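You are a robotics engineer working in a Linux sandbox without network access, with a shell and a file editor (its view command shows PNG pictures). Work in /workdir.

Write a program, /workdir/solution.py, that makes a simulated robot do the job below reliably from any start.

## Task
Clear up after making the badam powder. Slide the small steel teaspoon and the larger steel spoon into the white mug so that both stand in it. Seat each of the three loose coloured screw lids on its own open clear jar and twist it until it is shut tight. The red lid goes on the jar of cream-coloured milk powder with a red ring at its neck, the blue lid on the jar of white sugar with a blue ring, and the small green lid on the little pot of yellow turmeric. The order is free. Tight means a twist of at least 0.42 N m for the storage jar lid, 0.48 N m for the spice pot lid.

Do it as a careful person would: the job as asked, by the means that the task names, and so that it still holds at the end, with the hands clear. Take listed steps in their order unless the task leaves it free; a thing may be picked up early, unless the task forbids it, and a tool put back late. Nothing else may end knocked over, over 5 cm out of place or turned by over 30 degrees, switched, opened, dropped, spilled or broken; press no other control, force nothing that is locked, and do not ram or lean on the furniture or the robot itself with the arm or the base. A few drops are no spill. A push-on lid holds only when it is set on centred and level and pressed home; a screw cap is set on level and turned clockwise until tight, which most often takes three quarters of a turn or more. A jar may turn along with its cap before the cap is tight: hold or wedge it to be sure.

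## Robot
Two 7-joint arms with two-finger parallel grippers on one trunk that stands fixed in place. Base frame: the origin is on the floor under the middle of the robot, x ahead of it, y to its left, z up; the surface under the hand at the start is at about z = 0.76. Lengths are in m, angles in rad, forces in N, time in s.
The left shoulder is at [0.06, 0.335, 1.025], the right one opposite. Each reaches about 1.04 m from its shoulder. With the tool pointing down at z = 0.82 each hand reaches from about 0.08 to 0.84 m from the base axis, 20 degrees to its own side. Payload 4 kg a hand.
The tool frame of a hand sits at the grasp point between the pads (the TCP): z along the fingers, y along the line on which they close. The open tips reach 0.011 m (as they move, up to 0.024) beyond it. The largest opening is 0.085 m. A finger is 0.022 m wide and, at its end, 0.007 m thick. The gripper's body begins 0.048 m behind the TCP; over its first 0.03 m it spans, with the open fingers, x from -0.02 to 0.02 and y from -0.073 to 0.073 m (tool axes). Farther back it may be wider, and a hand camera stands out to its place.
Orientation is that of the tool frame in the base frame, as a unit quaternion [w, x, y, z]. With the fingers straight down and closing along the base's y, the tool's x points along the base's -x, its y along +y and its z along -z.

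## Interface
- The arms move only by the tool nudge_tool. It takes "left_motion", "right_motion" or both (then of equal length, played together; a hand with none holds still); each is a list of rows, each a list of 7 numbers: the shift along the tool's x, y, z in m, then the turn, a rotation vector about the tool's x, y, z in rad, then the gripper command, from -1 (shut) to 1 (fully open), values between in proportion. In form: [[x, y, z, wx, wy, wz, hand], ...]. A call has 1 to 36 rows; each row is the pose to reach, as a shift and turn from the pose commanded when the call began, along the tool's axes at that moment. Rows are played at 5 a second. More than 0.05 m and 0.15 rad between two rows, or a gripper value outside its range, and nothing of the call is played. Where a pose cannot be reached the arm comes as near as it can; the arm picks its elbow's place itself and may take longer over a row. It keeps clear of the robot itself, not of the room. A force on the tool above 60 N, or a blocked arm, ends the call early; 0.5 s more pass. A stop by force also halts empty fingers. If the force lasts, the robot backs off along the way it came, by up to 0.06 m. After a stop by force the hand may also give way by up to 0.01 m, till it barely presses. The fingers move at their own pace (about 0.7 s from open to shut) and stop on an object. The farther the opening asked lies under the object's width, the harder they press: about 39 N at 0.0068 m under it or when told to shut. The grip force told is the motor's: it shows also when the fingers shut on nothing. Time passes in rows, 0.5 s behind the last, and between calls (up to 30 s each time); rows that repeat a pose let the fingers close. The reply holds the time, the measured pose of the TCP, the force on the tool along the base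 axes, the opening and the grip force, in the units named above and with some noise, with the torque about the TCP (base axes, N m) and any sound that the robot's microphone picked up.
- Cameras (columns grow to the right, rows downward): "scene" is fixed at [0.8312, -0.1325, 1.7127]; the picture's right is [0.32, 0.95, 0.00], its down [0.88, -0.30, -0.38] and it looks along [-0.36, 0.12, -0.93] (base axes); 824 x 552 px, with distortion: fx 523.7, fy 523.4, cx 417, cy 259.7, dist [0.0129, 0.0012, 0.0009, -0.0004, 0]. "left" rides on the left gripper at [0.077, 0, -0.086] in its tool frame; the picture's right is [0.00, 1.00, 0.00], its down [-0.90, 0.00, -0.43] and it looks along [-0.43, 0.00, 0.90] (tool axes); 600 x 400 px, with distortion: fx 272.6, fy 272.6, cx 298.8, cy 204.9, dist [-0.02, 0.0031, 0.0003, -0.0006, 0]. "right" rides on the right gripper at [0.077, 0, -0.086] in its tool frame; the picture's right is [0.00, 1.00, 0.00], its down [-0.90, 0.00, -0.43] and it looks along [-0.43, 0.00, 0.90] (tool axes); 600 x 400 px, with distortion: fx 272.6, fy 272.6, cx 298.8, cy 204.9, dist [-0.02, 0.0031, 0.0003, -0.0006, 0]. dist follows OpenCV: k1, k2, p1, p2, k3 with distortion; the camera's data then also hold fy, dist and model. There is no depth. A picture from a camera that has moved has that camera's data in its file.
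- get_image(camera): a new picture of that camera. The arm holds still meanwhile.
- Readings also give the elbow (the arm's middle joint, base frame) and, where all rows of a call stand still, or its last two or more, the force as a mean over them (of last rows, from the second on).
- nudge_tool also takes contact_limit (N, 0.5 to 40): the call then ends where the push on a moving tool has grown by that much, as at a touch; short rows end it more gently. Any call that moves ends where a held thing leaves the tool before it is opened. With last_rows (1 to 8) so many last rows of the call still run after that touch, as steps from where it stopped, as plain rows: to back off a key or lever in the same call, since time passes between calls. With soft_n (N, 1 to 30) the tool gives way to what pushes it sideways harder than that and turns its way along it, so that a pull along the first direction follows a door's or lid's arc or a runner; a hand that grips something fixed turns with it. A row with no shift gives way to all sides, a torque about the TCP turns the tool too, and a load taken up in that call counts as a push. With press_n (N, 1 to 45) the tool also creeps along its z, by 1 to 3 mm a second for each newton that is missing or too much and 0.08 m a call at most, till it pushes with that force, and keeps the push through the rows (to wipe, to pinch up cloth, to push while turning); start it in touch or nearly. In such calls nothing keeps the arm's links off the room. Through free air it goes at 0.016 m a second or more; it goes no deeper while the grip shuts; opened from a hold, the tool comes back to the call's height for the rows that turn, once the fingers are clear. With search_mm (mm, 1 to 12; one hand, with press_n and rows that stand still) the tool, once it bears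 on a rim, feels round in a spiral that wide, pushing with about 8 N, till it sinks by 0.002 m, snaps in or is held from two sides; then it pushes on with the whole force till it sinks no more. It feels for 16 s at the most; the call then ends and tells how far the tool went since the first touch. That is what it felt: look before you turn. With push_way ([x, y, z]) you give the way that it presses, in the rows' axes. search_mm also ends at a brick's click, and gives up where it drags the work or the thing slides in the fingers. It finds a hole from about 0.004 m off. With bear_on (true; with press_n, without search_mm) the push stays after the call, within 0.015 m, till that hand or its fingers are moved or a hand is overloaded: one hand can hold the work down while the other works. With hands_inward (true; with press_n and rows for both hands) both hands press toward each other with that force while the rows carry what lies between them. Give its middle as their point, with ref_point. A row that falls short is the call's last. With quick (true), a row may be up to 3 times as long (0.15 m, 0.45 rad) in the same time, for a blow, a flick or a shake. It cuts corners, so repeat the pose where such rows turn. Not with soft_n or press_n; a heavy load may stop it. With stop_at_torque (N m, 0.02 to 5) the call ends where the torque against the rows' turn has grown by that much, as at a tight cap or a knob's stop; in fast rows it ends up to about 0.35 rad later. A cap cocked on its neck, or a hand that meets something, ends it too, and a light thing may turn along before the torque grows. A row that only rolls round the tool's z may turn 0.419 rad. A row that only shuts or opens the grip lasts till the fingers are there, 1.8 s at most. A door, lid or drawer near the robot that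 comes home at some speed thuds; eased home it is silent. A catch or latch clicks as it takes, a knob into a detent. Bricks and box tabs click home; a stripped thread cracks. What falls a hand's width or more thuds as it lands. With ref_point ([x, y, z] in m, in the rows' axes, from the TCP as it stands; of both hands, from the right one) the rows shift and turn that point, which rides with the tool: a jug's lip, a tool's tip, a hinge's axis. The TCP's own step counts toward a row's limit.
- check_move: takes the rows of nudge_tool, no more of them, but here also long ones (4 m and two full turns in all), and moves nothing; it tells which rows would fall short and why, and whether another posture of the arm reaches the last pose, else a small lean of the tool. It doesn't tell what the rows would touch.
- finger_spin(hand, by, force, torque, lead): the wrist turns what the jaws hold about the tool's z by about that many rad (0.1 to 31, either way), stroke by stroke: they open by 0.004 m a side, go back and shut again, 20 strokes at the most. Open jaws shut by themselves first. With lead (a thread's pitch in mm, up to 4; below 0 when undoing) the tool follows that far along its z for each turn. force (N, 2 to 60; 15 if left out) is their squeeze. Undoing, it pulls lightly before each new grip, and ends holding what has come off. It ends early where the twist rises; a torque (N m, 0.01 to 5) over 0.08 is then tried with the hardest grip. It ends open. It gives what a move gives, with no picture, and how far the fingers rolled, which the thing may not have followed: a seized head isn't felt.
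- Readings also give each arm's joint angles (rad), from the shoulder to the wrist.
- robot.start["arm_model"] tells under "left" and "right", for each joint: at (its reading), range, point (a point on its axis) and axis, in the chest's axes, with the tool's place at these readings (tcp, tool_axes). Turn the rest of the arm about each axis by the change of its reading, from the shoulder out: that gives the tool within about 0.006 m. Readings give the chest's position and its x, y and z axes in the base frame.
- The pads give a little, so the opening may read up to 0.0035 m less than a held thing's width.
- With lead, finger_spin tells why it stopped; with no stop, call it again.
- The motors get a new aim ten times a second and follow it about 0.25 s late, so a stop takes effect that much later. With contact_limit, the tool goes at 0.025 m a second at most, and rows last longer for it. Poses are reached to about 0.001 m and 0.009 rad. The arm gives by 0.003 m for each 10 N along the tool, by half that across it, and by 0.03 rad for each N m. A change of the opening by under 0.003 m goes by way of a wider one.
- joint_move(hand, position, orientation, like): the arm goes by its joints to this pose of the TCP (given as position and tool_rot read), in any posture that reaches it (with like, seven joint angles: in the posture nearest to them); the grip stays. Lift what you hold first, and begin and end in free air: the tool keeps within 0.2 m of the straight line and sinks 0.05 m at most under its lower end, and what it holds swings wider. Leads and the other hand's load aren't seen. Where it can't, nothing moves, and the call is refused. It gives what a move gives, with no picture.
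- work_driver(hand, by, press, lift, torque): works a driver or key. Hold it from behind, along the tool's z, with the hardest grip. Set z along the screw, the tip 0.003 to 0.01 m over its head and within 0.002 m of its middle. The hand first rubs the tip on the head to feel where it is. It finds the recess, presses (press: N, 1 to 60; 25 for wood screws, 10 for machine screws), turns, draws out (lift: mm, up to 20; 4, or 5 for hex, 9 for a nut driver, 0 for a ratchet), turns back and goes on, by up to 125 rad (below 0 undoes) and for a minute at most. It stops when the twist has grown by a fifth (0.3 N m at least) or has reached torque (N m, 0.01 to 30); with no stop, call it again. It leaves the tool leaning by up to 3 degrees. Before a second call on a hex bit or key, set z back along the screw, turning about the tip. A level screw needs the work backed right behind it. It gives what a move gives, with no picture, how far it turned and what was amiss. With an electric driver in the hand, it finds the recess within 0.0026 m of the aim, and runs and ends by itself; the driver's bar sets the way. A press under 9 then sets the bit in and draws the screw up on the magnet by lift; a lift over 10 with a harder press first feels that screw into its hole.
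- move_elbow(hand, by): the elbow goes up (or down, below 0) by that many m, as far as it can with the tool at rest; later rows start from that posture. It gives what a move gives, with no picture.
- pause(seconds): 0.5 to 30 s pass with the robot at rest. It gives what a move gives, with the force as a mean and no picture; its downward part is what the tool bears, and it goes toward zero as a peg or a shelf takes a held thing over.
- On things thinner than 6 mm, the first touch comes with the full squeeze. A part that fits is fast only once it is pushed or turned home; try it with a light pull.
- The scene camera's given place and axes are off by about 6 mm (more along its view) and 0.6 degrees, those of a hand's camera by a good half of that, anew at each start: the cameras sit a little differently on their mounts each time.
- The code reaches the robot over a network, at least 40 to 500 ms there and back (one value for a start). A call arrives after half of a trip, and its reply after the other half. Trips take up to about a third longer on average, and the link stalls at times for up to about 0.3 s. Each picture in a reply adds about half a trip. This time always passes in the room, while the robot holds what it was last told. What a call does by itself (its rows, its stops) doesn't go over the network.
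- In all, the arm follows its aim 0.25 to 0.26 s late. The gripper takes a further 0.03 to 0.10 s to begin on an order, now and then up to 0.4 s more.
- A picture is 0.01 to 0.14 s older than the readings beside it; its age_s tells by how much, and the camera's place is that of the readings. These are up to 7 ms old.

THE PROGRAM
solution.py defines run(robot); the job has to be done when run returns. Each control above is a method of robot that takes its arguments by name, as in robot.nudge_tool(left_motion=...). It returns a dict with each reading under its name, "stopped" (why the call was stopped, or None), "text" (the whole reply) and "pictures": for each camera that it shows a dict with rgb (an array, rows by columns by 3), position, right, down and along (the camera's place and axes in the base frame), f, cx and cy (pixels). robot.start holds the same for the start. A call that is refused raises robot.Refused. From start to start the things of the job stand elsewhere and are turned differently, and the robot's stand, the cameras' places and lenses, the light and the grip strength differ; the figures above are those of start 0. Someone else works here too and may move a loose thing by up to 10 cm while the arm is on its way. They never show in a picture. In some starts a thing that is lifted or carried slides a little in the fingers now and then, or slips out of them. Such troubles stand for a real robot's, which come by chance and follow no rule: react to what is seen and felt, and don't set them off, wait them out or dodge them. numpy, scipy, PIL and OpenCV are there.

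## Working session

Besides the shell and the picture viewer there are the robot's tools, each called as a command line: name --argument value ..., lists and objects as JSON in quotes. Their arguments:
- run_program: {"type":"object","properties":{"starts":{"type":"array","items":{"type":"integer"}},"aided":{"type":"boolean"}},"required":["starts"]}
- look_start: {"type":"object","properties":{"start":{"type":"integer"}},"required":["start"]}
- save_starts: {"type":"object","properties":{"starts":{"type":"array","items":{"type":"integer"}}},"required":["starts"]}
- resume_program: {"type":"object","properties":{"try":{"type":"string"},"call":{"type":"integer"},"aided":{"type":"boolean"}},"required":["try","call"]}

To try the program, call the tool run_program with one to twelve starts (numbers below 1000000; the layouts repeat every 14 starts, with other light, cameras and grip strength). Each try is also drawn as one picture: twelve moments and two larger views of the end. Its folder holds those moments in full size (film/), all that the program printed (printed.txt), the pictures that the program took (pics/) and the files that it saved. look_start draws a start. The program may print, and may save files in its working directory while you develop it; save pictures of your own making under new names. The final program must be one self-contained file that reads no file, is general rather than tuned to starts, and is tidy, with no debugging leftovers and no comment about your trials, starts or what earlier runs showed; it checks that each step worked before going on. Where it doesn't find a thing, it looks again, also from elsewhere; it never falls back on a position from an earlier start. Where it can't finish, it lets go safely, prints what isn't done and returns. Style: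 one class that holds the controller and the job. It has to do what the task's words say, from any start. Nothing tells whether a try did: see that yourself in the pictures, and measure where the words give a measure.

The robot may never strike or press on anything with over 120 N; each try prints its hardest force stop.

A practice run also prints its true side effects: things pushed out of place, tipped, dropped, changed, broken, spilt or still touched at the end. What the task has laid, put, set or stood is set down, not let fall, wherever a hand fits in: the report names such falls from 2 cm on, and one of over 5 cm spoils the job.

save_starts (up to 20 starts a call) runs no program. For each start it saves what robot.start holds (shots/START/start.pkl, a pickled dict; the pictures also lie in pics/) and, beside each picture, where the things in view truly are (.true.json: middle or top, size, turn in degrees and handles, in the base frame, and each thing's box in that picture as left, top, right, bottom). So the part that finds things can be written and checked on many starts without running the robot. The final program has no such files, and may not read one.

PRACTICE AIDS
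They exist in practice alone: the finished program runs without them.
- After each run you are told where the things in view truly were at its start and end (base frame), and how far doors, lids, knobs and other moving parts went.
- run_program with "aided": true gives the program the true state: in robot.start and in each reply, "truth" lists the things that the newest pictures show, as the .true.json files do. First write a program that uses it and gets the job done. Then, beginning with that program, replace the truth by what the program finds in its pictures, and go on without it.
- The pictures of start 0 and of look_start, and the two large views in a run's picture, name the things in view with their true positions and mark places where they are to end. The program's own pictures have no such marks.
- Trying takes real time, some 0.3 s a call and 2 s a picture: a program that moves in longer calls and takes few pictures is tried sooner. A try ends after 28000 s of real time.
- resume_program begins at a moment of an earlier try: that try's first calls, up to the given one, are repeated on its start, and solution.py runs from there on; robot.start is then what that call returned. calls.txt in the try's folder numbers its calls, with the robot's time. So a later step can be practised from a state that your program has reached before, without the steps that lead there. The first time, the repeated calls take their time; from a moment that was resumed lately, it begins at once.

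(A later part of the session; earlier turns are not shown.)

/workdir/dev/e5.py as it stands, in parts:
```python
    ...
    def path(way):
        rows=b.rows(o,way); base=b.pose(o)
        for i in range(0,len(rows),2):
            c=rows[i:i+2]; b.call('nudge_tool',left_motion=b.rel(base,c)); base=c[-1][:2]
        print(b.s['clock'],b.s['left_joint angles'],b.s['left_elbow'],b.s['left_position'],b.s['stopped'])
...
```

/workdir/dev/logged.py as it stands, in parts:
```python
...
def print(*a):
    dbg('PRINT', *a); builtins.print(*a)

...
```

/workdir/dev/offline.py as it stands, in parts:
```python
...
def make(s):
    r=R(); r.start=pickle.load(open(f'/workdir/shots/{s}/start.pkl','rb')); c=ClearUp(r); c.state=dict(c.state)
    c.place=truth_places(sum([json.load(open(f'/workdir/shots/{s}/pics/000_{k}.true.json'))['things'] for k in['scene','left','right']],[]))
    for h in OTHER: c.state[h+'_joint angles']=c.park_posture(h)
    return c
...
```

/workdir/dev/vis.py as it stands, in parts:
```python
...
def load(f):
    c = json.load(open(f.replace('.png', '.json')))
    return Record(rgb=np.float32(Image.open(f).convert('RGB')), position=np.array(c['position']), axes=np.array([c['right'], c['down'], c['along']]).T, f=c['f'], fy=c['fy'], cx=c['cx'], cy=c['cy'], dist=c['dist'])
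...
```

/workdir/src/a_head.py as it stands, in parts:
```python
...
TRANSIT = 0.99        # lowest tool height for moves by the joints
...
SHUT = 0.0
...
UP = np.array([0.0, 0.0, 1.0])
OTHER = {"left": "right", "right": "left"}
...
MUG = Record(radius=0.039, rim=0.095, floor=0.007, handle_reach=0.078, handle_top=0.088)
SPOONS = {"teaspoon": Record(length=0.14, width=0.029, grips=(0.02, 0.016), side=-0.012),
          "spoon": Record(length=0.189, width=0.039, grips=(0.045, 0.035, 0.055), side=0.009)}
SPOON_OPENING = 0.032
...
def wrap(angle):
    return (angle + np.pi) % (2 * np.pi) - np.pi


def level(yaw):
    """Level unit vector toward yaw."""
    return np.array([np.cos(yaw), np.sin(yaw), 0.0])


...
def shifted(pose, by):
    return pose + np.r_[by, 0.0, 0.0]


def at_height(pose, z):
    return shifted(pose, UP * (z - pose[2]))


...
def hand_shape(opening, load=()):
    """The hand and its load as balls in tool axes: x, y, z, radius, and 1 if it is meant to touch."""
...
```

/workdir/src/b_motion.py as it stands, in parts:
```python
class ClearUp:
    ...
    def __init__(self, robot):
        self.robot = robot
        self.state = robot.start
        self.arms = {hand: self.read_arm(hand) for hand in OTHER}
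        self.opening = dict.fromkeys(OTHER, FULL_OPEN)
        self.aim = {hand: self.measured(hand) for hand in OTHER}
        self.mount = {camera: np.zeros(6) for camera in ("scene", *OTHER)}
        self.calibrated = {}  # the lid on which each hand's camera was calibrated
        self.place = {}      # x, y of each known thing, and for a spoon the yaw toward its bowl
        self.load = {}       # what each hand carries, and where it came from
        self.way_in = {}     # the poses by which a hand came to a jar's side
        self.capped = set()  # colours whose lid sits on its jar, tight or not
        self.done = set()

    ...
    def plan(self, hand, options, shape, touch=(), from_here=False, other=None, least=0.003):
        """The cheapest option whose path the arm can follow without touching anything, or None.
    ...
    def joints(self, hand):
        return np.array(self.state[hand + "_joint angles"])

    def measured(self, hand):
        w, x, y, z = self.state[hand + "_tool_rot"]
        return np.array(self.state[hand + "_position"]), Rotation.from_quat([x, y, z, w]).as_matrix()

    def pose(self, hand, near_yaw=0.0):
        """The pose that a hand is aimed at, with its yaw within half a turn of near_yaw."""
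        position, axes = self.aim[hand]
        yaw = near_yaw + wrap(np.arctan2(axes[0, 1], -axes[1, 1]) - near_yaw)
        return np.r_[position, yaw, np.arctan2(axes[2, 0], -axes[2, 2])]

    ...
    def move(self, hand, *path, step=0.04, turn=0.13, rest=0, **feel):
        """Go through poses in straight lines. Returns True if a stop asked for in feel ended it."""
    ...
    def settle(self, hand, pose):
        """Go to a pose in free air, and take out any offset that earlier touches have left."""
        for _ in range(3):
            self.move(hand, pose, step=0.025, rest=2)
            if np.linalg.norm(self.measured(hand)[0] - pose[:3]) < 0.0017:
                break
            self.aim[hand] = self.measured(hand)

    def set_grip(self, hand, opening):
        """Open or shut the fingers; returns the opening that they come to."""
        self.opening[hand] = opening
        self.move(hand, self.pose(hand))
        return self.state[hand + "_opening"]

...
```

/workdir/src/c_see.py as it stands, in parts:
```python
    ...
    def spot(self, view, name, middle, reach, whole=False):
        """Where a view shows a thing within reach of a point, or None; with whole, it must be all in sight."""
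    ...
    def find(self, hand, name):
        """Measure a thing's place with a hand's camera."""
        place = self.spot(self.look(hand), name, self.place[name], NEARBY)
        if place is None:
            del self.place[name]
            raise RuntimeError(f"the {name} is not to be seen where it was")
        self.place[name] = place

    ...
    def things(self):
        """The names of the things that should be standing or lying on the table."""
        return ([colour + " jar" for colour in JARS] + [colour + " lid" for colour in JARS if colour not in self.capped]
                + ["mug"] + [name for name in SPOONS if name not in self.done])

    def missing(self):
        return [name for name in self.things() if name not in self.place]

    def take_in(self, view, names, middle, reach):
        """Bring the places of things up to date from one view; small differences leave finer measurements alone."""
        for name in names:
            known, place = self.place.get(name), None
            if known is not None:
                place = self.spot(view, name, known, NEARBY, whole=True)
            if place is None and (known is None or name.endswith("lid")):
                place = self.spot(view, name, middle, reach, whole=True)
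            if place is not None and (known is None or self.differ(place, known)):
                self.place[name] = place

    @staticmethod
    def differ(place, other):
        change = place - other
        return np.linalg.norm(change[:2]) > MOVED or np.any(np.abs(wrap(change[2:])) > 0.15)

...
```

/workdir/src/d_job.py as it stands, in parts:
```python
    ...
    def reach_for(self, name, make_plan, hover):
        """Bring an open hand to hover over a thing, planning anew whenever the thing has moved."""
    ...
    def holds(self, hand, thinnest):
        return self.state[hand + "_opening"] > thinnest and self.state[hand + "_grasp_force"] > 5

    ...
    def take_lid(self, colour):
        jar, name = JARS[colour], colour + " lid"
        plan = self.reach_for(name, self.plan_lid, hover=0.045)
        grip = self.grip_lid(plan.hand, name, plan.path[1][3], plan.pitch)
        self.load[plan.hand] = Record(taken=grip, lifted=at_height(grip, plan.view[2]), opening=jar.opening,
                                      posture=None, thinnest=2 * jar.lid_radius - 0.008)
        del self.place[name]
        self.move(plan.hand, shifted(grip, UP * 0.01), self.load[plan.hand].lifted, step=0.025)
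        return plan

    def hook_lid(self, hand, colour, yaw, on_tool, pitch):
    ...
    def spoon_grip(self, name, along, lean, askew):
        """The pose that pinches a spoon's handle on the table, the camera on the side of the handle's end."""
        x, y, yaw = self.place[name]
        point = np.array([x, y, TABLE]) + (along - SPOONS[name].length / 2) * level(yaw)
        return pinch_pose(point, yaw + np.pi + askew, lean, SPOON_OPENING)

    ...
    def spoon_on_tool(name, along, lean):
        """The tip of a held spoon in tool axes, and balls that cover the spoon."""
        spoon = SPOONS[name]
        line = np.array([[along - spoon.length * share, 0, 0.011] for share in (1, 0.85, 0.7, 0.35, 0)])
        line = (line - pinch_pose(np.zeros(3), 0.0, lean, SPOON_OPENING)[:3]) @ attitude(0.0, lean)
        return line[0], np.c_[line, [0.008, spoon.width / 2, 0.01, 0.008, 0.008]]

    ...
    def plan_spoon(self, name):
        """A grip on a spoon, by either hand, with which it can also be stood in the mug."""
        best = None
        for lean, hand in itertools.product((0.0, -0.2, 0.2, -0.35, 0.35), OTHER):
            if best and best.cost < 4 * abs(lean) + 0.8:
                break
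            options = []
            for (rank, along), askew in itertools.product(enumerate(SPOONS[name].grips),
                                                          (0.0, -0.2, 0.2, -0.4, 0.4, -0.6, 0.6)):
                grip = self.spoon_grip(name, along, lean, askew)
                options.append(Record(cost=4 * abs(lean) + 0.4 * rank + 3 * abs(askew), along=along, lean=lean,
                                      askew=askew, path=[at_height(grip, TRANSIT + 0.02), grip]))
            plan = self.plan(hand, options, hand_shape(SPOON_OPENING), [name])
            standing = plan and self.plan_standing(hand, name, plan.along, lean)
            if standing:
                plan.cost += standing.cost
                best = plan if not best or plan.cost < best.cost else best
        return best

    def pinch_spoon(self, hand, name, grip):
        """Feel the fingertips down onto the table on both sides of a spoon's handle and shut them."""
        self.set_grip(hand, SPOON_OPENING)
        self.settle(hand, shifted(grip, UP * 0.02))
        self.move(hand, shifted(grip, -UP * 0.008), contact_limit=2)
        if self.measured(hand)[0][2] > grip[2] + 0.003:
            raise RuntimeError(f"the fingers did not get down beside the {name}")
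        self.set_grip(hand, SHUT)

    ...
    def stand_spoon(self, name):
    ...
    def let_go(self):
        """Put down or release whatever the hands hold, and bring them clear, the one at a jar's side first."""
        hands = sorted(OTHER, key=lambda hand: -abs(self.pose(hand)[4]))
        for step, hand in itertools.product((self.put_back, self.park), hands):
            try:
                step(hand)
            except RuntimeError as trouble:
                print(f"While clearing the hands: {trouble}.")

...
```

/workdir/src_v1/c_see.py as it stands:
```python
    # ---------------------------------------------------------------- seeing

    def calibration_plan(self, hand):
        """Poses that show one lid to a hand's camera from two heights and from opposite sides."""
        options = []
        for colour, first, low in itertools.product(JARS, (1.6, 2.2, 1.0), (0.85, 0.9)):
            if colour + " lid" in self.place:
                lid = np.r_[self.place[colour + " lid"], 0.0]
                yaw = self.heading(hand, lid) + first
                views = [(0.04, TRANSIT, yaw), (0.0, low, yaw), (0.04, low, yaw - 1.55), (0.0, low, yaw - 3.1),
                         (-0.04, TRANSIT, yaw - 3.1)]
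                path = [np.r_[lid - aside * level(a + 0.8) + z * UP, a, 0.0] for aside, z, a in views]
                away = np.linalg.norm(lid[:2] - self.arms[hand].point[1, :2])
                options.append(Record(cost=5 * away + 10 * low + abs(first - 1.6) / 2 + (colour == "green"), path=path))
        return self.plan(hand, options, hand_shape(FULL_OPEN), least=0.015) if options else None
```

```bash
cd /workdir && dev/show.sh 021_start4 158 300 | grep -v picture | head -70; cat dev/y3.py dev/logged.py dev/resume.py dev/build.sh dev/show.sh
```

```text
[158] 222.4 n l p=[.4542 .1563 .9465] y=-2.63 pi=-.00 F=[.7,.2,.1] T=[-.02,-.01,-.01] o=.0321 g=.1 | spoon [.502,.171,.769] y15 t17
[159] 225.4 joint l p=[.4587 .1571 .9501] y=2.81 pi=.20 F=[-.7,.6,.6] T=[.01,.02,-.03] o=.0321 g=.0 dq=.01 | spoon [.502,.171,.769] y15 t17
[160] 227.6 n l p=[.4558 .1555 .804 ] y=2.80 pi=.20 F=[-.1,.2,1.3] T=[-.01,.01,.02] o=.0321 g=.0 | spoon [.502,.171,.769] y15 t17
[161] 228.8 n l p=[.4598 .1565 .8041] y=2.80 pi=.19 F=[.3,-.1,-.6] T=[-.02,-.01,-.01] o=.0321 g=.1 | spoon [.502,.171,.769] y15 t17
[162] 23.5 n l p=[.4596 .1565 .7853] y=2.80 pi=.19 F=[-.2,.5,1.7] T=[-.01,.02,.01] o=.0321 g=.0 {cl2} | spoon [.502,.171,.769] y15 t17 stop
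[163] 231.3 n l p=[.4608 .156 .7858] y=2.80 pi=.19 F=[-1.2,-.6,4.2] T=[-.06,.01,.03] o=.0205 g=1.4 | spoon [.505,.166,.769] y13 t17
[164] 232.3 n l p=[.4611 .1566 .7861] y=2.80 pi=.19 F=[.9,.0,2.1] T=[-.04,.04,.01] o=.0157 g=.8 | spoon [.507,.159,.77] y5 t26
[165] 234.0 n l p=[.4612 .1573 .7859] y=2.80 pi=.20 F=[-.7,-.4,3.3] T=[-.02,-.05,.01] o=.0129 g=2.7 | spoon [.508,.151,.769] y-7 t19
[166] 234.8 n l p=[.4612 .1571 .7858] y=2.80 pi=.19 F=[1.3,.0,4.6] T=[.03,-.05,.01] o=.0075 g=1.9 | spoon [.507,.143,.773] y-12 t55
[167] 236.1 n l p=[.4596 .1559 .7958] y=2.80 pi=.19 F=[.8,.1,.7] T=[-.02,.01,-.04] o=.0072 g=.8 | spoon [.506,.144,.777] y-11 t57 STOP stopped in row 3 (left hand): the held thing left the tool; the commanded pose is now the measu
the left hand stopped short: stopped in row 3 (left hand): the held thing left the tool; the commanded pose is now the measured one
[168] 236.9 n l p=[.4598 .1559 .7959] y=2.80 pi=.19 F=[-.4,-.6,-.1] T=[.02,.0,-.02] o=.0326 g=.2 | spoon [.506,.147,.769] y-10 t17
[169] 238.3 n l p=[.4575 .1572 .9508] y=2.80 pi=.19 F=[.4,.2,-.2] T=[-.02,.0,.0] o=.0326 g=.1 | spoon [.506,.147,.769] y-10 t17
--- spoon .045 -.35 .3
[172] 239.3 n l p=[.4575 .1572 .9506] y=2.80 pi=.20 F=[-.2,-.9,.5] T=[.01,.02,.02] o=.0326 g=.0 | spoon [.506,.147,.769] y-10 t17
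[173] 242.1 joint l p=[.4494 .1545 .9497] y=-3.02 pi=-.34 F=[.8,.0,.0] T=[-.03,-.01,.0] o=.0326 g=.0 dq=.05 | spoon [.506,.147,.769] y-10 t17
[174] 244.2 n l p=[.4508 .1551 .807 ] y=-3.02 pi=-.35 F=[-.3,.0,-.2] T=[.01,-.04,.0] o=.0326 g=.0 | spoon [.506,.147,.769] y-10 t17
[175] 245.4 n l p=[.4495 .1548 .8047] y=-3.02 pi=-.35 F=[-.4,.7,.5] T=[-.03,.0,.0] o=.0326 g=.1 | spoon [.506,.147,.769] y-10 t17
[176] 247.0 n l p=[.4491 .1554 .7856] y=-3.02 pi=-.35 F=[-.5,-.5,3.3] T=[.02,.01,.0] o=.0326 g=.0 {cl2} | spoon [.506,.147,.769] y-10 t17 stop
[177] 248.3 n l p=[.4491 .1546 .7862] y=-3.01 pi=-.35 F=[-1.2,-.3,6.9] T=[.04,.02,-.01] o=.021 g=1.4 | spoon [.506,.147,.769] y-10 t17
[178] 249.3 n l p=[.4491 .1547 .7864] y=-3.01 pi=-.36 F=[-.9,-.3,6.4] T=[.01,.04,-.09] o=.0157 g=2.2 | spoon [.506,.146,.769] y-8 t17
[179] 25.3 n l p=[.4494 .1554 .7864] y=-3.01 pi=-.35 F=[-1.5,2.0,8.2] T=[.11,.03,-.01] o=.0124 g=2.1 | spoon [.506,.157,.769] y3 t15
[180] 251.3 n l p=[.4495 .1553 .7864] y=-3.01 pi=-.35 F=[-.8,1.4,8.8] T=[.01,.07,.01] o=.0114 g=13.1 | spoon [.505,.164,.769] y10 t18
[181] 253.0 n l p=[.4495 .1538 .7992] y=-3.01 pi=-.35 F=[.5,-.1,-.1] T=[-.02,-.01,.02] o=.0084 g=.0 | spoon [.505,.164,.769] y11 t17 STOP stopped in row 3 (left hand): the held thing left the tool; the commanded pose is now the me
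the left hand stopped short: stopped in row 3 (left hand): the held thing left the tool; the commanded pose is now the measured one
[182] 254.2 n l p=[.4495 .1537 .7992] y=-3.01 pi=-.35 F=[.6,-.3,.5] T=[.04,.0,-.02] o=.0324 g=.1 | spoon [.505,.164,.769] y11 t17
[183] 255.5 n l p=[.4492 .1529 .9496] y=-3.01 pi=-.35 F=[-.1,.3,-.6] T=[-.01,.01,.0] o=.0324 g=.1 | spoon [.505,.164,.769] y11 t17
--- spoon .035 0 -.4
[186] 256.6 n l p=[.4492 .1524 .9494] y=-3.01 pi=-.35 F=[.1,.4,-.4] T=[.03,-.01,-.01] o=.0324 g=.1 | spoon [.505,.164,.769] y11 t17
[187] 259.2 joint l p=[.4468 .1525 .9497] y=2.93 pi=-.00 F=[-.4,-.3,.0] T=[-.02,.01,.02] o=.0324 g=.1 dq=.03 | spoon [.505,.164,.769] y11 t17
[188] 261.4 n l p=[.4461 .153 .8041] y=2.93 pi=.00 F=[-.1,-.3,-.4] T=[.01,-.01,-.01] o=.0324 g=.1 | spoon [.505,.164,.769] y11 t17
[189] 263.2 n l p=[.4453 .1536 .7832] y=2.93 pi=.00 F=[.5,-.2,1.4] T=[.0,-.02,-.01] o=.0324 g=.1 {cl2} | spoon [.505,.164,.769] y11 t17 stop
[190] 264.6 n l p=[.4462 .1529 .784 ] y=2.93 pi=.00 F=[-.9,-.2,3.1] T=[-.02,-.02,-.02] o=.0202 g=.6 | spoon [.505,.162,.769] y10 t17
[191] 266.4 n l p=[.4466 .1534 .7841] y=2.93 pi=.00 F=[.9,.4,2.6] T=[.05,-.03,-.01] o=.0162 g=.4 | spoon [.507,.151,.769] y-1 t17
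[192] 267.2 n l p=[.4467 .1538 .7843] y=2.93 pi=-.00 F=[.8,1.4,3.4] T=[.01,-.01,.0] o=.0111 g=.3 | spoon [.506,.145,.77] y-7 t29
[193] 268.2 n l p=[.4462 .153 .7848] y=2.94 pi=.00 F=[-.4,.4,2.6] T=[.01,.03,.03] o=.0114 g=15.0 | spoon [.505,.138,.769] y-16 t16
[194] 269.3 n l p=[.4467 .1526 .7965] y=2.94 pi=.00 F=[.5,.1,-1.2] T=[-.01,.04,.0] o=.0111 g=14.0 | spoon [.505,.137,.781] y-17 t19
[195] 274.9 n l p=[.4468 .1526 .7964] y=2.94 pi=.00 F=[.7,-.4,-.6] T=[.03,.03,.03] o=.0027 g=11.4 | spoon [.505,.137,.776] y-20 t88
[196] 276.0 n l p=[.4474 .1522 .7934] y=2.94 pi=.00 F=[.6,.6,.6] T=[-.02,-.04,.04] o=.0027 g=11.5 {cl2} | spoon [.505,.137,.774] y-21 t87 stop
[197] 276.8 n l p=[.4461 .1518 .7937] y=2.94 pi=-.00 F=[.8,1.1,.2] T=[.01,-.02,.0] o=.0321 g=.0 | spoon [.503,.131,.769] y-36 t14
[198] 278.2 n l p=[.445 .1514 .9486] y=2.94 pi=-.00 F=[.2,.2,-.4] T=[.0,.03,.0] o=.0321 g=.0 | spoon [.503,.131,.769] y-36 t14

def run(robot):
    b = Resumed(robot, 3); h = 'left'; b.park('right')
    for name in ('teaspoon', 'spoon'):
      b.focus = [name]
      for along, lean, askew, press in (((0.02, 0, 0, 0), (0.02, 0, 0.3, 0), (0.02, 0, -0.3, 0), (0.02, -0.2, 0, 0), (0.02, 0.2, 0, 0), (0.02, -0.2, 0.2, 0), (0.02, 0.2, -0.4, 0), (0.035, 0, 0.6, 0), (0.02, 0, -0.6, 0)) if name == 'teaspoon' else ((0.045, 0, 0.6, 0), (0.045, 0.2, -0.6, 0), (0.045, -0.35, 0.3, 0), (0.035, 0, -0.4, 0))):
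        b.sync()
        grip = b.spoon_grip(name, along, lean, askew)
        dbg('---', name, along, lean, askew)
        b.opening[h] = SPOON_OPENING
        p = b.plan(h, [Record(cost=0, path=[at_height(grip, 0.95), grip])], hand_shape(SPOON_OPENING), [name], least=0.0)
        if not p: dbg('no plan'); continue
        b.move(h, at_height(b.pose(h), 0.95))
        b.travel(h, p.q[0])
        b.settle(h, shifted(grip, UP * 0.02))
        b.move(h, shifted(grip, -UP * 0.008), contact_limit=2)
        try:
            for o in ((0.016, 0.012, 0.008, 0.004) if name == 'teaspoon' else (0.02, 0.016, 0.012, 0.008)):
                b.set_grip(h, o)
            b.move(h, shifted(grip, UP * 0.015), step=0.006)
            b.set_grip(h, SHUT)
            b.move(h, shifted(grip, -UP * 0.004), contact_limit=2)
        except RuntimeError as e: dbg(e)
        b.set_grip(h, SPOON_OPENING)
        b.move(h, at_height(b.pose(h), 0.95))
        b.look(h)


import pickle, builtins, time
np.set_printoptions(precision=4, suppress=True, linewidth=200)
_f = open('dbg.txt', 'w')
def dbg(*a):
    _f.write(' '.join(map(str, a)) + '\n'); _f.flush()
def print(*a):
    dbg('PRINT', *a); builtins.print(*a)

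class Logged(ClearUp):
    def __init__(self, robot):
        self.n = 0; self.npic = 0; self.log = []; self.true = {}; self.focus = []; self.tag = ''
        super().__init__(robot); self.take_truth(robot.start)
    def take_truth(self, r):
        T = r.get('truth') or []
        for kind, nm in (('storage jar', 'jar'), ('storage jar lid', 'lid')):
            L = sorted([t for t in T if t['name'] == kind and 'centre' in t], key=lambda t: t['centre'][1])
            for t in L:
                known = [c for c in ('red', 'blue') if f'{c} {nm}' in self.true]
                c = None
                if len(L) == 2: c = ('red', 'blue')[L.index(t)]
                elif len(known) == 2: c = min(known, key=lambda c: np.linalg.norm(np.array(self.true[f'{c} {nm}']['centre']) - t['centre']))
                else: c = 'red' if t['centre'][1] < 0.1 else 'blue'
                self.true[f'{c} {nm}'] = t
        for t in T:
            n = {'spice pot': 'green jar', 'spice pot lid': 'green lid', 'spoon': 'spoon', 'teaspoon': 'teaspoon'}.get(t['name'])
            if n and 'centre' in t: self.true[n] = t
            if t['name'] == 'mug' and 'top' in t: self.true['mug'] = dict(t, centre=t['top'], tilt=0)
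    def command(self, name, **k):
        try:
            stopped = super().command(name, **k)
        except RuntimeError as e:
            dbg('REFUSED', name, e); raise
        self.n += 1; r = self.state; self.take_truth(r)
        h = k.get('hand') or ('left' if 'left_motion' in k else 'right')
        p = np.array(r[h + '_position']); R = self.measured(h)[1]
        yaw = np.arctan2(R[0, 1], -R[1, 1]); pitch = np.arctan2(R[2, 0], -R[2, 2])
        ex = {a: b for a, b in k.items() if a in ('contact_limit', 'press_n', 'stop_at_torque')}
        line = f"[{self.n}] {r['clock']:.1f} {name[:5]} {h[0]} p={p} y={yaw:.2f} pi={pitch:.2f} F={r[h+'_wrist_force']} T={r[h+'_wrist_torque']} o={r[h+'_opening']} g={r[h+'_grasp_force']} {ex or ''}"
        o = OTHER[h]
        if o in self.way_in: line += f" oF={r[o+'_wrist_force']} oT={r[o+'_wrist_torque'][2]} oo={r[o+'_opening']}"
        if name == 'joint_move': line += f" dq={np.abs(np.array(k['like'])-self.joints(h)).max():.2f}"
        for n in self.focus:
            t = self.true.get(n)
            if t: line += f" | {n} {t['centre']} y{t['yaw']} t{t['tilt']}" + (f" in{((np.array(t['centre'])-p)@R*1000).round(0)}" if h in self.load and 'jar' not in n and n != 'mug' else '')
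        if stopped: line += ' stop' if 'asked' in stopped else ' STOP ' + stopped[:140]
        snd = [l for l in r['text'].split('\n') if 'sound' in l.lower() or 'heard' in l.lower()]
        dbg(line, *snd)
        self.log.append((self.n, name, {a: b for a, b in k.items() if 'motion' not in a}, {a: b for a, b in r.items() if a != 'pictures'}))
        return stopped
    def look(self, cam):
        class R:
            def get_image(_, camera):
                r = real.get_image(camera=camera); self.take_truth(r); return r
        real = self.robot; self.robot = R()
        try: v = super().look(cam)
        finally: self.robot = real
        self.n += 1; self.npic += 1
        dbg(f'[{self.n}] picture {cam}')
        self.log.append((self.n, 'get_image', dict(camera=cam), dict(true=dict(self.true), state={a: b for a, b in self.state.items() if a not in ('pictures', 'truth')}, place=dict(self.place), mount=self.mount[cam].copy(), capped=set(self.capped))))
        return v
    def err(self, n, p):
        t = self.true.get(n.replace('jar', 'lid') if n.split()[0] in self.capped else n)
        if p is None: return 'NONE'
        if not t: return f'{p}'
        return f"{((p[:2] - t['centre'][:2]) * 1000).round(1)}" + (f" a{np.degrees(wrap(p[2] - np.radians(t['yaw']))):.0f}" if n in SPOONS else '')
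    def spot(self, view, name, middle, reach, whole=False):
        SC.clear(); p = super().spot(view, name, middle, reach, whole)
        dbg('     spot', name, reach, 'err', self.err(name, p), 'scores', np.round(SC, 2)); return p
    def find_held_lid(self, hand, colour, pitch):
        SC.clear(); on, p = super().find_held_lid(hand, colour, pitch); pos, ax = self.measured(hand); t = self.true.get(colour + ' lid')
        dbg('     held', (on * 1000).round(1), round(p, 3), np.round(SC, 2), 'top', pos + ax @ on, 'err', t and ((pos + ax @ on - t['centre'] - UP * 0.0075) * 1000).round(1)); return on, p
    def calibrate_hand(self, hand):
        super().calibrate_hand(hand); n = self.calibrated[hand]; dbg('     mount', hand, (self.mount[hand] * 1000).round(1), n, self.err(n, self.place[n]))
    def close_jar(self, c):
        self.focus = [c + ' lid', c + ' jar']; dbg('=== jar', c); super().close_jar(c); dbg('=== DONE', c)
    def stand_spoon(self, n):
        self.focus = [n, 'mug']; dbg('=== spoon', n); super().stand_spoon(n); dbg('=== DONE', n)
    def reach_for(self, *a, **k):
        p = super().reach_for(*a, **k); dbg('     plan', {a: np.round(b, 3) for a, b in vars(p).items() if a in ('yaw', 'pitch', 'sweep', 'lean', 'askew', 'along', 'gap', 'cost')}, p.hand); return p
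    def work(self):
        try: super().work()
        finally: pickle.dump(self.log, open('log.pkl', 'wb')); dbg('cpu', time.process_time())
SC = []
def _wrapf(f, i):
    def g(*a, **k):
        r = f(*a, **k); SC.append(float(r[i])); return r
    return g
match_circle, match_spoon, fit_circle = _wrapf(match_circle, 0), _wrapf(match_spoon, 0), _wrapf(fit_circle, 1)

def run(robot):
    Logged(robot).work()


class Resumed(Logged):
    """Logged controller that can start in the middle of a try; places come from the truth."""
    def __init__(self, robot, start):
        if 'arm_model' not in robot.start:
            robot.start['arm_model'] = pickle.load(open(f'/workdir/shots/{start}/start.pkl', 'rb'))['arm_model']
        super().__init__(robot)
    def sync(self):
        self.look('scene')
        for n, t in self.true.items():
            self.place[n] = np.r_[t['centre'][:2], np.radians(t['yaw'])] if n in SPOONS else np.array(t['centre'][:2])
    def both(self, tag=''):
        s = self.state
        dbg('      ', tag, *[f"{h[0]}: p={np.array(s[h+'_position'])} F={s[h+'_wrist_force']} T={s[h+'_wrist_torque']}" for h in OTHER])
#!/bin/bash
cd /workdir; cat src/a_head.py src/a_vision.py <(printf "\n\n") src/b_motion.py src/c_see.py src/d_job.py "$@" > solution.py; python3 -m py_compile solution.py && echo built $(wc -l < solution.py)
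#!/bin/bash
# usage: show.sh run from to
awk -v a=$2 -v b=$3 '/^\[[0-9]+\]/{n=substr($1,2)+0} n>=a && n<=b' /workdir/runs/$1/dbg.txt | sed -E "s/np.float64//g; s/, /,/g; s/'contact_limit': /cl/; s/'stop_at_torque': /st/; s/'press_n': /pn/; s/nudge/n/; s/(red|blue|green) (lid|jar) \[/\2[/g; s/\.0 t/ t/g; s/ +/ /g; s/0\./\./g" | cut -c1-${4:-230}
```

```bash
cd /workdir && cat dev/offline.py && dev/build.sh && time python3 dev/offline.py 2>&1 | cut -c1-220
```

```text
import sys,json,pickle,time,numpy as np
np.set_printoptions(precision=3,suppress=True,linewidth=170)
src=''.join(open('/workdir/src/'+f).read() for f in ['a_head.py','a_vision.py','b_motion.py','c_see.py','d_job.py'])
exec(compile(src,'sol','exec'))
def truth_places(things):
    P={}; J=sorted({tuple(t['centre'][:2]) for t in things if t['name']=='storage jar'},key=lambda p:p[1]); L=sorted({tuple(t['centre'][:2]) for t in things if t['name']=='storage jar lid'},key=lambda p:p[1])
    P['red jar'],P['blue jar']=np.array(J[0]),np.array(J[-1]); P['red lid'],P['blue lid']=np.array(L[0]),np.array(L[-1])
    for t in things:
        if t['name']=='spice pot': P['green jar']=np.array(t['centre'][:2])
        if t['name']=='spice pot lid': P['green lid']=np.array(t['centre'][:2])
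        if t['name']=='mug' and 'top' in t: P['mug']=np.array(t['top'][:2])
        if t['name'] in SPOONS: P[t['name']]=np.r_[t['centre'][:2],np.radians(t['yaw'])]
    return P
class R:
    class Refused(Exception): pass
def make(s):
    r=R(); r.start=pickle.load(open(f'/workdir/shots/{s}/start.pkl','rb')); c=ClearUp(r); c.state=dict(c.state)
    c.place=truth_places(sum([json.load(open(f'/workdir/shots/{s}/pics/000_{k}.true.json'))['things'] for k in['scene','left','right']],[]))
    for h in OTHER: c.state[h+'_joint angles']=c.park_posture(h)
    return c
def trial(c,verbose=True):
    bad=[]
    for job in ["red","blue","teaspoon","spoon","green"]:
        t=time.time()
        if job in JARS:
            p=c.plan_lid(job+' lid')
            if p:
                hy=wrap(p.hold.path[-1][3]-c.heading(p.hold.hand,p.hold.path[-1]))
                if verbose: print(f'  {job:8} {p.hand:5} cost {p.cost:.2f} gap {p.gap:.3f} pitch {p.pitch} sweep {p.sweep} sw {p.swivel} minj4 {p.q[:,3].min():.2f} | hold cost {p.hold.cost:.2f} gap {p.hold.gap:.3f} swing {hy:.2f} pitch {p.hold.path[-1][4]:.2f} {p.hold.path[0][4]:.2f} sw {p.hold.swivel} maxj4 {p.hold.q[:,3].max():.2f} j6 {p.hold.q[:,5].min():.2f} t {time.time()-t:.1f}')
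                del c.place[job+' lid']; c.done.add(job); c.capped.add(job)
        else:
            p=c.plan_spoon(job)
            if p:
                s=c.plan_standing(p.hand,job,p.along,p.lean)
                if verbose: print(f'  {job:8} {p.hand:5} cost {p.cost:.2f} gap {p.gap:.3f} along {p.along} lean {p.lean} askew {p.askew} j7 {p.q[-1,6]:.2f} | stand cost {s.cost:.2f} gap {s.gap:.3f} swing {s.path[0][3]-c.heading(p.hand,c.place["mug"]):.2f} pitch {s.path[0][4]:.2f} t {time.time()-t:.1f}')
                del c.place[job]; c.done.add(job)
        if not p:
            bad.append(job)
            if verbose: print('  ',job,'NO PLAN',round(time.time()-t,1))
    return bad
if __name__=='__main__':
    for s in map(int,sys.argv[1:]):
        c=make(s); print(s,c.joints('left')); trial(c)
built 1205
real	0m0.536s
user	0m0.629s
sys	0m0.060s
```

```bash
cd /workdir && time python3 dev/offline.py 0 1 2 3 4 5 6 7 8 9 10 11 12 13 2>&1 | cut -c1-190 | grep -E "spoon|^[0-9]|NO"
```

```text
0 [-0.708 -0.222 -0.064  2.034 -0.18   1.134  0.705]
  teaspoon left  cost 2.00 gap 0.019 along 0.02 lean -0.2 askew 0.4 j7 -2.43 | stand cost 0.00 gap 0.031 swing 0.00 pitch 0.80 t 0.8
  spoon    left  cost 0.00 gap 0.020 along 0.045 lean 0.0 askew 0.0 j7 -0.61 | stand cost 0.00 gap 0.036 swing 0.00 pitch 0.80 t 0.2
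1 [-0.709 -0.222 -0.064  2.035 -0.18   1.134  0.705]
  teaspoon left  cost 0.61 gap 0.040 along 0.02 lean 0.0 askew 0.0 j7 0.82 | stand cost 0.61 gap 0.020 swing 0.25 pitch 0.80 t 0.2
  spoon    left  cost 0.25 gap 0.040 along 0.045 lean 0.0 askew 0.0 j7 1.52 | stand cost 0.25 gap 0.022 swing 0.25 pitch 0.80 t 0.2
2 [-0.706 -0.22  -0.065  2.033 -0.18   1.133  0.702]
  teaspoon left  cost 0.09 gap 0.040 along 0.02 lean 0.0 askew 0.0 j7 2.60 | stand cost 0.09 gap 0.017 swing 0.00 pitch 0.80 t 0.1
  spoon    left  cost 0.00 gap 0.033 along 0.045 lean 0.0 askew 0.0 j7 0.05 | stand cost 0.00 gap 0.037 swing 0.00 pitch 0.80 t 0.1
3 [-0.709 -0.232 -0.063  2.04  -0.181  1.138  0.707]
  teaspoon left  cost 0.09 gap 0.036 along 0.02 lean 0.0 askew 0.0 j7 -1.11 | stand cost 0.09 gap 0.017 swing 0.00 pitch 0.80 t 0.1
  spoon    left  cost 0.38 gap 0.040 along 0.045 lean 0.0 askew 0.0 j7 -1.34 | stand cost 0.00 gap 0.037 swing 0.00 pitch 0.80 t 0.1
4 [-0.71  -0.227 -0.063  2.038 -0.181  1.136  0.708]
  teaspoon left  cost 0.09 gap 0.040 along 0.02 lean 0.0 askew 0.0 j7 0.21 | stand cost 0.09 gap 0.017 swing 0.00 pitch 0.80 t 0.1
  spoon    left  cost 0.02 gap 0.040 along 0.045 lean 0.0 askew 0.0 j7 2.71 | stand cost 0.00 gap 0.035 swing 0.00 pitch 0.80 t 0.1
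5 [-0.71  -0.224 -0.064  2.035 -0.181  1.135  0.706]
  teaspoon left  cost 0.09 gap 0.030 along 0.02 lean 0.0 askew 0.0 j7 -0.61 | stand cost 0.09 gap 0.017 swing 0.00 pitch 0.80 t 0.1
  spoon    left  cost 1.80 gap 0.020 along 0.045 lean 0.0 askew -0.6 j7 0.38 | stand cost 0.00 gap 0.037 swing 0.00 pitch 0.80 t 0.5
6 [-0.71  -0.225 -0.064  2.036 -0.181  1.135  0.707]
  teaspoon left  cost 0.09 gap 0.040 along 0.02 lean 0.0 askew 0.0 j7 0.35 | stand cost 0.09 gap 0.017 swing 0.00 pitch 0.80 t 0.1
  spoon    left  cost 0.14 gap 0.040 along 0.045 lean 0.0 askew 0.0 j7 1.41 | stand cost 0.00 gap 0.037 swing 0.00 pitch 0.80 t 0.1
7 [-0.711 -0.227 -0.063  2.037 -0.181  1.136  0.708]
  teaspoon left  cost 0.09 gap 0.040 along 0.02 lean 0.0 askew 0.0 j7 0.69 | stand cost 0.09 gap 0.017 swing 0.00 pitch 0.80 t 0.1
  spoon    left  cost 0.24 gap 0.040 along 0.045 lean 0.0 askew 0.0 j7 2.65 | stand cost 0.00 gap 0.032 swing 0.00 pitch 0.80 t 0.1
8 [-0.709 -0.224 -0.064  2.035 -0.181  1.134  0.706]
  teaspoon left  cost 0.36 gap 0.022 along 0.02 lean 0.0 askew 0.0 j7 -0.35 | stand cost 0.36 gap 0.020 swing 0.00 pitch 0.80 t 0.1
  spoon    left  cost 0.73 gap 0.040 along 0.045 lean 0.0 askew 0.0 j7 -2.78 | stand cost 0.00 gap 0.023 swing 0.00 pitch 0.80 t 0.2
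9 [-0.71  -0.224 -0.064  2.036 -0.181  1.134  0.706]
  teaspoon left  cost 0.36 gap 0.040 along 0.02 lean 0.0 askew 0.0 j7 -2.39 | stand cost 0.36 gap 0.020 swing 0.00 pitch 0.80 t 0.2
  spoon    right cost 0.36 gap 0.040 along 0.045 lean 0.0 askew 0.0 j7 1.92 | stand cost 0.36 gap 0.020 swing 0.00 pitch 0.80 t 0.3
10 [-0.71  -0.224 -0.064  2.036 -0.181  1.135  0.707]
  teaspoon left  cost 0.33 gap 0.040 along 0.02 lean 0.0 askew 0.0 j7 2.69 | stand cost 0.09 gap 0.017 swing 0.00 pitch 0.80 t 0.1
  spoon    left  cost 0.00 gap 0.040 along 0.045 lean 0.0 askew 0.0 j7 2.55 | stand cost 0.00 gap 0.032 swing 0.00 pitch 0.80 t 0.1
11 [-0.71  -0.23  -0.063  2.039 -0.181  1.137  0.708]
  teaspoon right cost 0.99 gap 0.040 along 0.02 lean 0.0 askew 0.0 j7 2.58 | stand cost 0.89 gap 0.017 swing 0.80 pitch 0.80 t 0.4
  spoon    right cost 0.64 gap 0.040 along 0.045 lean 0.0 askew 0.0 j7 -0.88 | stand cost 0.64 gap 0.015 swing 0.25 pitch 0.80 t 0.3
12 [-0.708 -0.221 -0.065  2.034 -0.18   1.133  0.704]
  teaspoon left  cost 0.61 gap 0.040 along 0.02 lean 0.0 askew 0.0 j7 1.02 | stand cost 0.61 gap 0.020 swing -0.25 pitch 0.80 t 0.2
  spoon    left  cost 0.23 gap 0.040 along 0.045 lean 0.0 askew 0.0 j7 2.59 | stand cost 0.13 gap 0.017 swing 0.00 pitch 0.80 t 0.1
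13 [-0.71  -0.226 -0.063  2.036 -0.181  1.136  0.707]
  teaspoon left  cost 0.35 gap 0.040 along 0.02 lean 0.0 askew 0.0 j7 -2.68 | stand cost 0.09 gap 0.017 swing 0.00 pitch 0.80 t 0.1
  spoon    left  cost 0.00 gap 0.032 along 0.045 lean 0.0 askew 0.0 j7 -0.59 | stand cost 0.00 gap 0.037 swing 0.00 pitch 0.80 t 0.1
real	1m8.259s
user	0m59.795s
sys	0m8.617s
```

```bash
cd /workdir && cat > /tmp/t.py <<'E'
import sys; sys.path.insert(0,'/workdir/dev')
from offline import *
for s,name in ((0,'teaspoon'),(14,'teaspoon'),(5,'spoon'),(19,'spoon')):
  c=make(s)
  for j in ('red','blue'): del c.place[j+' lid']; c.done.add(j); c.capped.add(j)
  if name=='spoon': del c.place['teaspoon']; c.done.add('teaspoon')
  print(s,c.place)
  for hand in OTHER:
   for lean in (0,-0.1,-0.2,0.1):
    for along in SPOONS[name].grips+(0.03,):
      row=[]
      for askew in (-0.8,-0.6,-0.4,-0.2,0,0.2,0.4,0.6,0.8):
        g=c.spoon_grip(name,along,lean,askew)
        p=c.plan(hand,[Record(cost=0,path=[at_height(g,TRANSIT+0.02),g])],hand_shape(SPOON_OPENING),[name],least=-1)
        row.append(p.gap if p else np.nan)
      if hand=='left' or lean==0: print(hand,lean,along,np.array(row))
E
python3 /tmp/t.py | head -48
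```

```text
0 {'red jar': array([0.67, 0.  ]), 'blue jar': array([0.68, 0.2 ]), 'teaspoon': array([ 0.587, -0.018, -1.484]), 'mug': array([0.878, 0.071]), 'spoon': array([ 0.484,  0.117, -2.932]), 'green jar': array([ 0.645, -0.185]), 'green lid': array([ 0.55, -0.27])}
left 0 0.02 [-0.019 -0.023 -0.023 -0.023 -0.016 -0.006  0.004 -0.001 -0.005]
left 0 0.016 [-0.019 -0.022 -0.021 -0.02  -0.013 -0.003  0.005 -0.001 -0.004]
left 0 0.03 [-0.018 -0.026 -0.027 -0.027 -0.024 -0.015 -0.004 -0.002 -0.007]
left -0.1 0.02 [-0.025 -0.024 -0.023 -0.018 -0.008  0.003  0.011  0.007  0.006]
left -0.1 0.016 [-0.023 -0.021 -0.02  -0.015 -0.005  0.006  0.012  0.009  0.007]
left -0.1 0.03 [-0.026 -0.029 -0.027 -0.024 -0.017 -0.006  0.006  0.005  0.003]
left -0.2 0.02 [-0.028 -0.024 -0.02  -0.011 -0.     0.011  0.019  0.018  0.017]
left -0.2 0.016 [-0.026 -0.022 -0.017 -0.008  0.003  0.014  0.02   0.019  0.019]
left -0.2 0.03 [-0.032 -0.03  -0.026 -0.019 -0.009  0.003  0.012  0.014  0.014]
left 0.1 0.02 [-0.012 -0.02  -0.023 -0.025 -0.023 -0.015 -0.004 -0.01  -0.015]
left 0.1 0.016 [-0.012 -0.019 -0.021 -0.024 -0.02  -0.012 -0.001 -0.01  -0.014]
left 0.1 0.03 [-0.01  -0.02  -0.026 -0.027 -0.029 -0.023 -0.013 -0.008 -0.016]
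right 0 0.02 [-0.019 -0.023 -0.023 -0.023 -0.016 -0.006  0.004 -0.001 -0.005]
right 0 0.016 [-0.019 -0.022 -0.021 -0.02  -0.013 -0.003  0.005 -0.001 -0.004]
right 0 0.03 [-0.018 -0.026 -0.027 -0.027 -0.024 -0.015 -0.004 -0.002 -0.007]
14 {'red jar': array([0.67, 0.  ]), 'blue jar': array([0.68, 0.2 ]), 'teaspoon': array([ 0.587, -0.018, -1.466]), 'mug': array([0.878, 0.071]), 'spoon': array([ 0.484,  0.117, -2.932]), 'green jar': array([ 0.645, -0.185]), 'green lid': array([ 0.55, -0.27])}
left 0 0.02 [-0.019 -0.023 -0.022 -0.022 -0.015 -0.005  0.005 -0.001 -0.005]
left 0 0.016 [-0.018 -0.021 -0.021 -0.019 -0.012 -0.002  0.005 -0.    -0.003]
left 0 0.03 [-0.018 -0.025 -0.026 -0.027 -0.023 -0.014 -0.002 -0.002 -0.007]
left -0.1 0.02 [-0.024 -0.023 -0.022 -0.016 -0.007  0.004  0.011  0.008  0.006]
left -0.1 0.016 [-0.023 -0.02  -0.019 -0.013 -0.004  0.008  0.012  0.009  0.008]
left -0.1 0.03 [-0.026 -0.028 -0.026 -0.023 -0.015 -0.005  0.007  0.006  0.003]
left -0.2 0.02 [-0.027 -0.023 -0.019 -0.01   0.001  0.013  0.019  0.018  0.018]
left -0.2 0.016 [-0.025 -0.021 -0.016 -0.006  0.005  0.016  0.021  0.02   0.02 ]
left -0.2 0.03 [-0.032 -0.028 -0.025 -0.018 -0.008  0.004  0.013  0.015  0.014]
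left 0.1 0.02 [-0.012 -0.02  -0.022 -0.025 -0.022 -0.014 -0.003 -0.01  -0.015]
left 0.1 0.016 [-0.012 -0.019 -0.02  -0.023 -0.019 -0.011 -0.001 -0.009 -0.014]
left 0.1 0.03 [-0.01  -0.02  -0.026 -0.027 -0.028 -0.022 -0.012 -0.009 -0.016]
right 0 0.02 [-0.019 -0.023 -0.022 -0.022 -0.015 -0.005  0.005 -0.001 -0.005]
right 0 0.016 [-0.018 -0.021 -0.021 -0.019 -0.012 -0.002  0.005 -0.    -0.003]
right 0 0.03 [-0.018 -0.025 -0.026 -0.027 -0.023 -0.014 -0.002 -0.002 -0.007]
5 {'red jar': array([0.67, 0.  ]), 'blue jar': array([0.68, 0.2 ]), 'mug': array([0.93 , 0.022]), 'spoon': array([0.514, 0.182, 3.072]), 'green jar': array([ 0.738, -0.188]), 'green lid': array([ 0.55, -0.27])}
left 0 0.045 [ 0.011  0.02   0.007 -0.009 -0.023 -0.028 -0.028 -0.017 -0.002]
left 0 0.035 [ 0.001  0.01   0.002 -0.015 -0.028 -0.028 -0.028 -0.026 -0.01 ]
left 0 0.055 [ 0.021  0.029  0.012 -0.003 -0.016 -0.022 -0.018 -0.008  0.007]
left 0 0.03 [-0.004  0.005  0.    -0.017 -0.028 -0.028 -0.028 -0.028 -0.015]
left -0.1 0.045 [ 0.004  0.011  0.006 -0.013 -0.031 -0.036 -0.036 -0.023 -0.004]
left -0.1 0.035 [-0.006  0.002  0.003 -0.016 -0.035 -0.036 -0.036 -0.03  -0.011]
left -0.1 0.055 [ 0.014  0.021  0.01  -0.008 -0.025 -0.033 -0.029 -0.014  0.004]
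left -0.1 0.03 [-0.011 -0.003  0.002 -0.017 -0.036 -0.036 -0.036 -0.034 -0.015]
left -0.2 0.045 [-0.002  0.003  0.007 -0.014 -0.035 -0.045 -0.045 -0.025 -0.004]
left -0.2 0.035 [-0.012 -0.007  0.003 -0.015 -0.036 -0.045 -0.045 -0.031 -0.01 ]
left -0.2 0.055 [ 0.008  0.013  0.01  -0.011 -0.031 -0.044 -0.037 -0.018  0.003]
left -0.2 0.03 [-0.017 -0.012 -0.002 -0.015 -0.036 -0.045 -0.045 -0.033 -0.013]
left 0.1 0.045 [ 0.018  0.024  0.01  -0.003 -0.013 -0.018 -0.017 -0.009  0.003]
left 0.1 0.035 [ 0.008  0.018  0.003 -0.01  -0.019 -0.019 -0.019 -0.018 -0.007]
left 0.1 0.055 [ 0.028  0.03   0.016  0.004 -0.005 -0.009 -0.007  0.001  0.012]
```

```bash
cd /workdir && cp -r src src_bak1 && python3 - <<'E'
import re
def sub(f, a, b, n=1):
    s = open(f).read(); assert s.count(a) >= 1, (f, a); s = s.replace(a, b) if n == 0 else s.replace(a, b, n); open(f, 'w').write(s)

# ---- state
sub('src/b_motion.py', """        self.load = {}       # what each hand carries""", """        self.unseen = set()  # things that were not found at their places
        self.load = {}       # what each hand carries""")
sub('src/c_see.py', """            del self.place[name]
            raise RuntimeError(f"the {name} is not to be seen where it was")
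        self.place[name] = place
""", """            self.unseen.add(name)
            raise RuntimeError(f"the {name} is not to be seen where it was")
        self.place[name] = place
""")
sub('src/c_see.py', """        return [name for name in self.things() if name not in self.place]
""", """        return [name for name in self.things() if name not in self.place or name in self.unseen]
""")
sub('src/c_see.py', """            if place is None and (known is None or name.endswith("lid")):
                place = self.spot(view, name, middle, reach, whole=True)
            if place is not None and (known is None or self.differ(place, known)):
                self.place[name] = place
""", """            if place is None and (name in self.missing() or name.endswith("lid")):
                place = self.spot(view, name, middle, reach, whole=True)
            if place is not None:
                self.unseen.discard(name)
                if known is None or self.differ(place, known):
                    self.place[name] = place
""")

# ---- spoons
sub('src/d_job.py', """        for lean, hand in itertools.product((0.0, -0.2, 0.2, -0.35, 0.35), OTHER):
            if best and best.cost < 4 * abs(lean) + 0.8:""", """        for lean, hand in itertools.product((0.0, -0.15, 0.15, -0.3, 0.3, -0.45, 0.45), OTHER):
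            if best and best.cost < 6 * abs(lean) + 0.8:""")
sub('src/d_job.py', "cost=4 * abs(lean) + 0.4 * rank", "cost=6 * abs(lean) + 0.4 * rank")
s = open('src/d_job.py').read()
a = s.index("    def pinch_spoon("); b = s.index("    def stand_spoon(")
s = s[:a] + '''    def pinch_spoon(self, name, plan):
        """Feel the fingertips down onto the table on both sides of a spoon's handle and ease them shut.

        Returns the pose of the grip.
        """
        hand, grip = plan.hand, self.spoon_grip(name, plan.along, plan.lean, plan.askew)
        self.set_grip(hand, SPOON_OPENING + 0.015 * abs(plan.askew))
        self.settle(hand, shifted(grip, UP * 0.02))
        self.move(hand, shifted(grip, -UP * 0.008), contact_limit=2)
        if self.measured(hand)[0][2] > grip[2] + 0.003:
            raise RuntimeError(f"the fingers did not get down beside the {name}")
        for spare in (0.008, 0.003, -0.001, -0.005):
            self.set_grip(hand, SPOONS[name].handle + spare)
        return grip

    def draw_aside(self, name, plan, grip):
        """Draw a badly pinched spoon over the table to where an upright hand has room, and let go of it."""
        hand, spoon = plan.hand, SPOONS[name]
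        here = self.pose(hand, grip[3])
        shifts = [np.zeros(3)] + [0.035 * level(way) for way in np.arange(12) * np.pi / 6]
        options = [Record(cost=10 * np.linalg.norm(by), path=[shifted(here, by), shifted(here, by) * [1, 1, 1, 1, 0]])
                   for by in shifts]
        shape = hand_shape(SPOON_OPENING, self.spoon_on_tool(name, plan.along, plan.lean)[1])
        del self.place[name]
        way = self.plan(hand, options, shape, from_here=True, least=-0.005) or options[0]
        self.move(hand, way.path[0], step=0.005)
        self.set_grip(hand, SPOON_OPENING)
        self.move(hand, shifted(way.path[0], UP * 0.11), step=0.02, rest=2)
        self.place[name] = np.r_[way.path[0][:2] - (spoon.length / 2 - plan.along) * level(here[3])[:2],
                                 wrap(here[3] + np.pi)]
        self.find(hand, name)

    def take_spoon(self, name):
        """Lift a spoon by the edges of its handle, which only an upright hand holds well."""
        for tries_left in (3, 2, 1, 0):
            plan = self.reach_for(name, self.plan_spoon, hover=0.11)
            hand, grip = plan.hand, self.pinch_spoon(name, plan)
            self.set_grip(hand, SHUT)
            if not tries_left or (not plan.lean and self.holds(hand, 0.8 * SPOONS[name].handle)):
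                break
            self.draw_aside(name, plan, grip)
        self.load[hand] = Record(taken=grip, lifted=at_height(grip, plan.path[0][2]), opening=SPOON_OPENING,
                                 posture=None, thinnest=0.0015,
                                 balls=self.spoon_on_tool(name, plan.along, plan.lean)[1])
        del self.place[name]
        self.move(hand, shifted(grip, UP * 0.015), step=0.006)
        if not self.holds(hand, self.load[hand].thinnest):
            raise RuntimeError(f"the fingers missed the {name}")
        self.move(hand, self.load[hand].lifted, step=0.03)
        self.load[hand].posture = self.joints(hand)
        return plan

''' + s[b:]
open('src/d_job.py', 'w').write(s)
sub('src/a_head.py', "length=0.14, width=0.029,", "length=0.14, width=0.029, handle=0.009,")
sub('src/a_head.py', "length=0.189, width=0.039,", "length=0.189, width=0.039, handle=0.0115,")
sub('src/d_job.py', """                except RuntimeError as trouble:
                    print(f"Setback""", """                except RuntimeError as trouble:
                    print(f"Setback""")
E
dev/build.sh dev/logged.py
```

```text
built 1329
```

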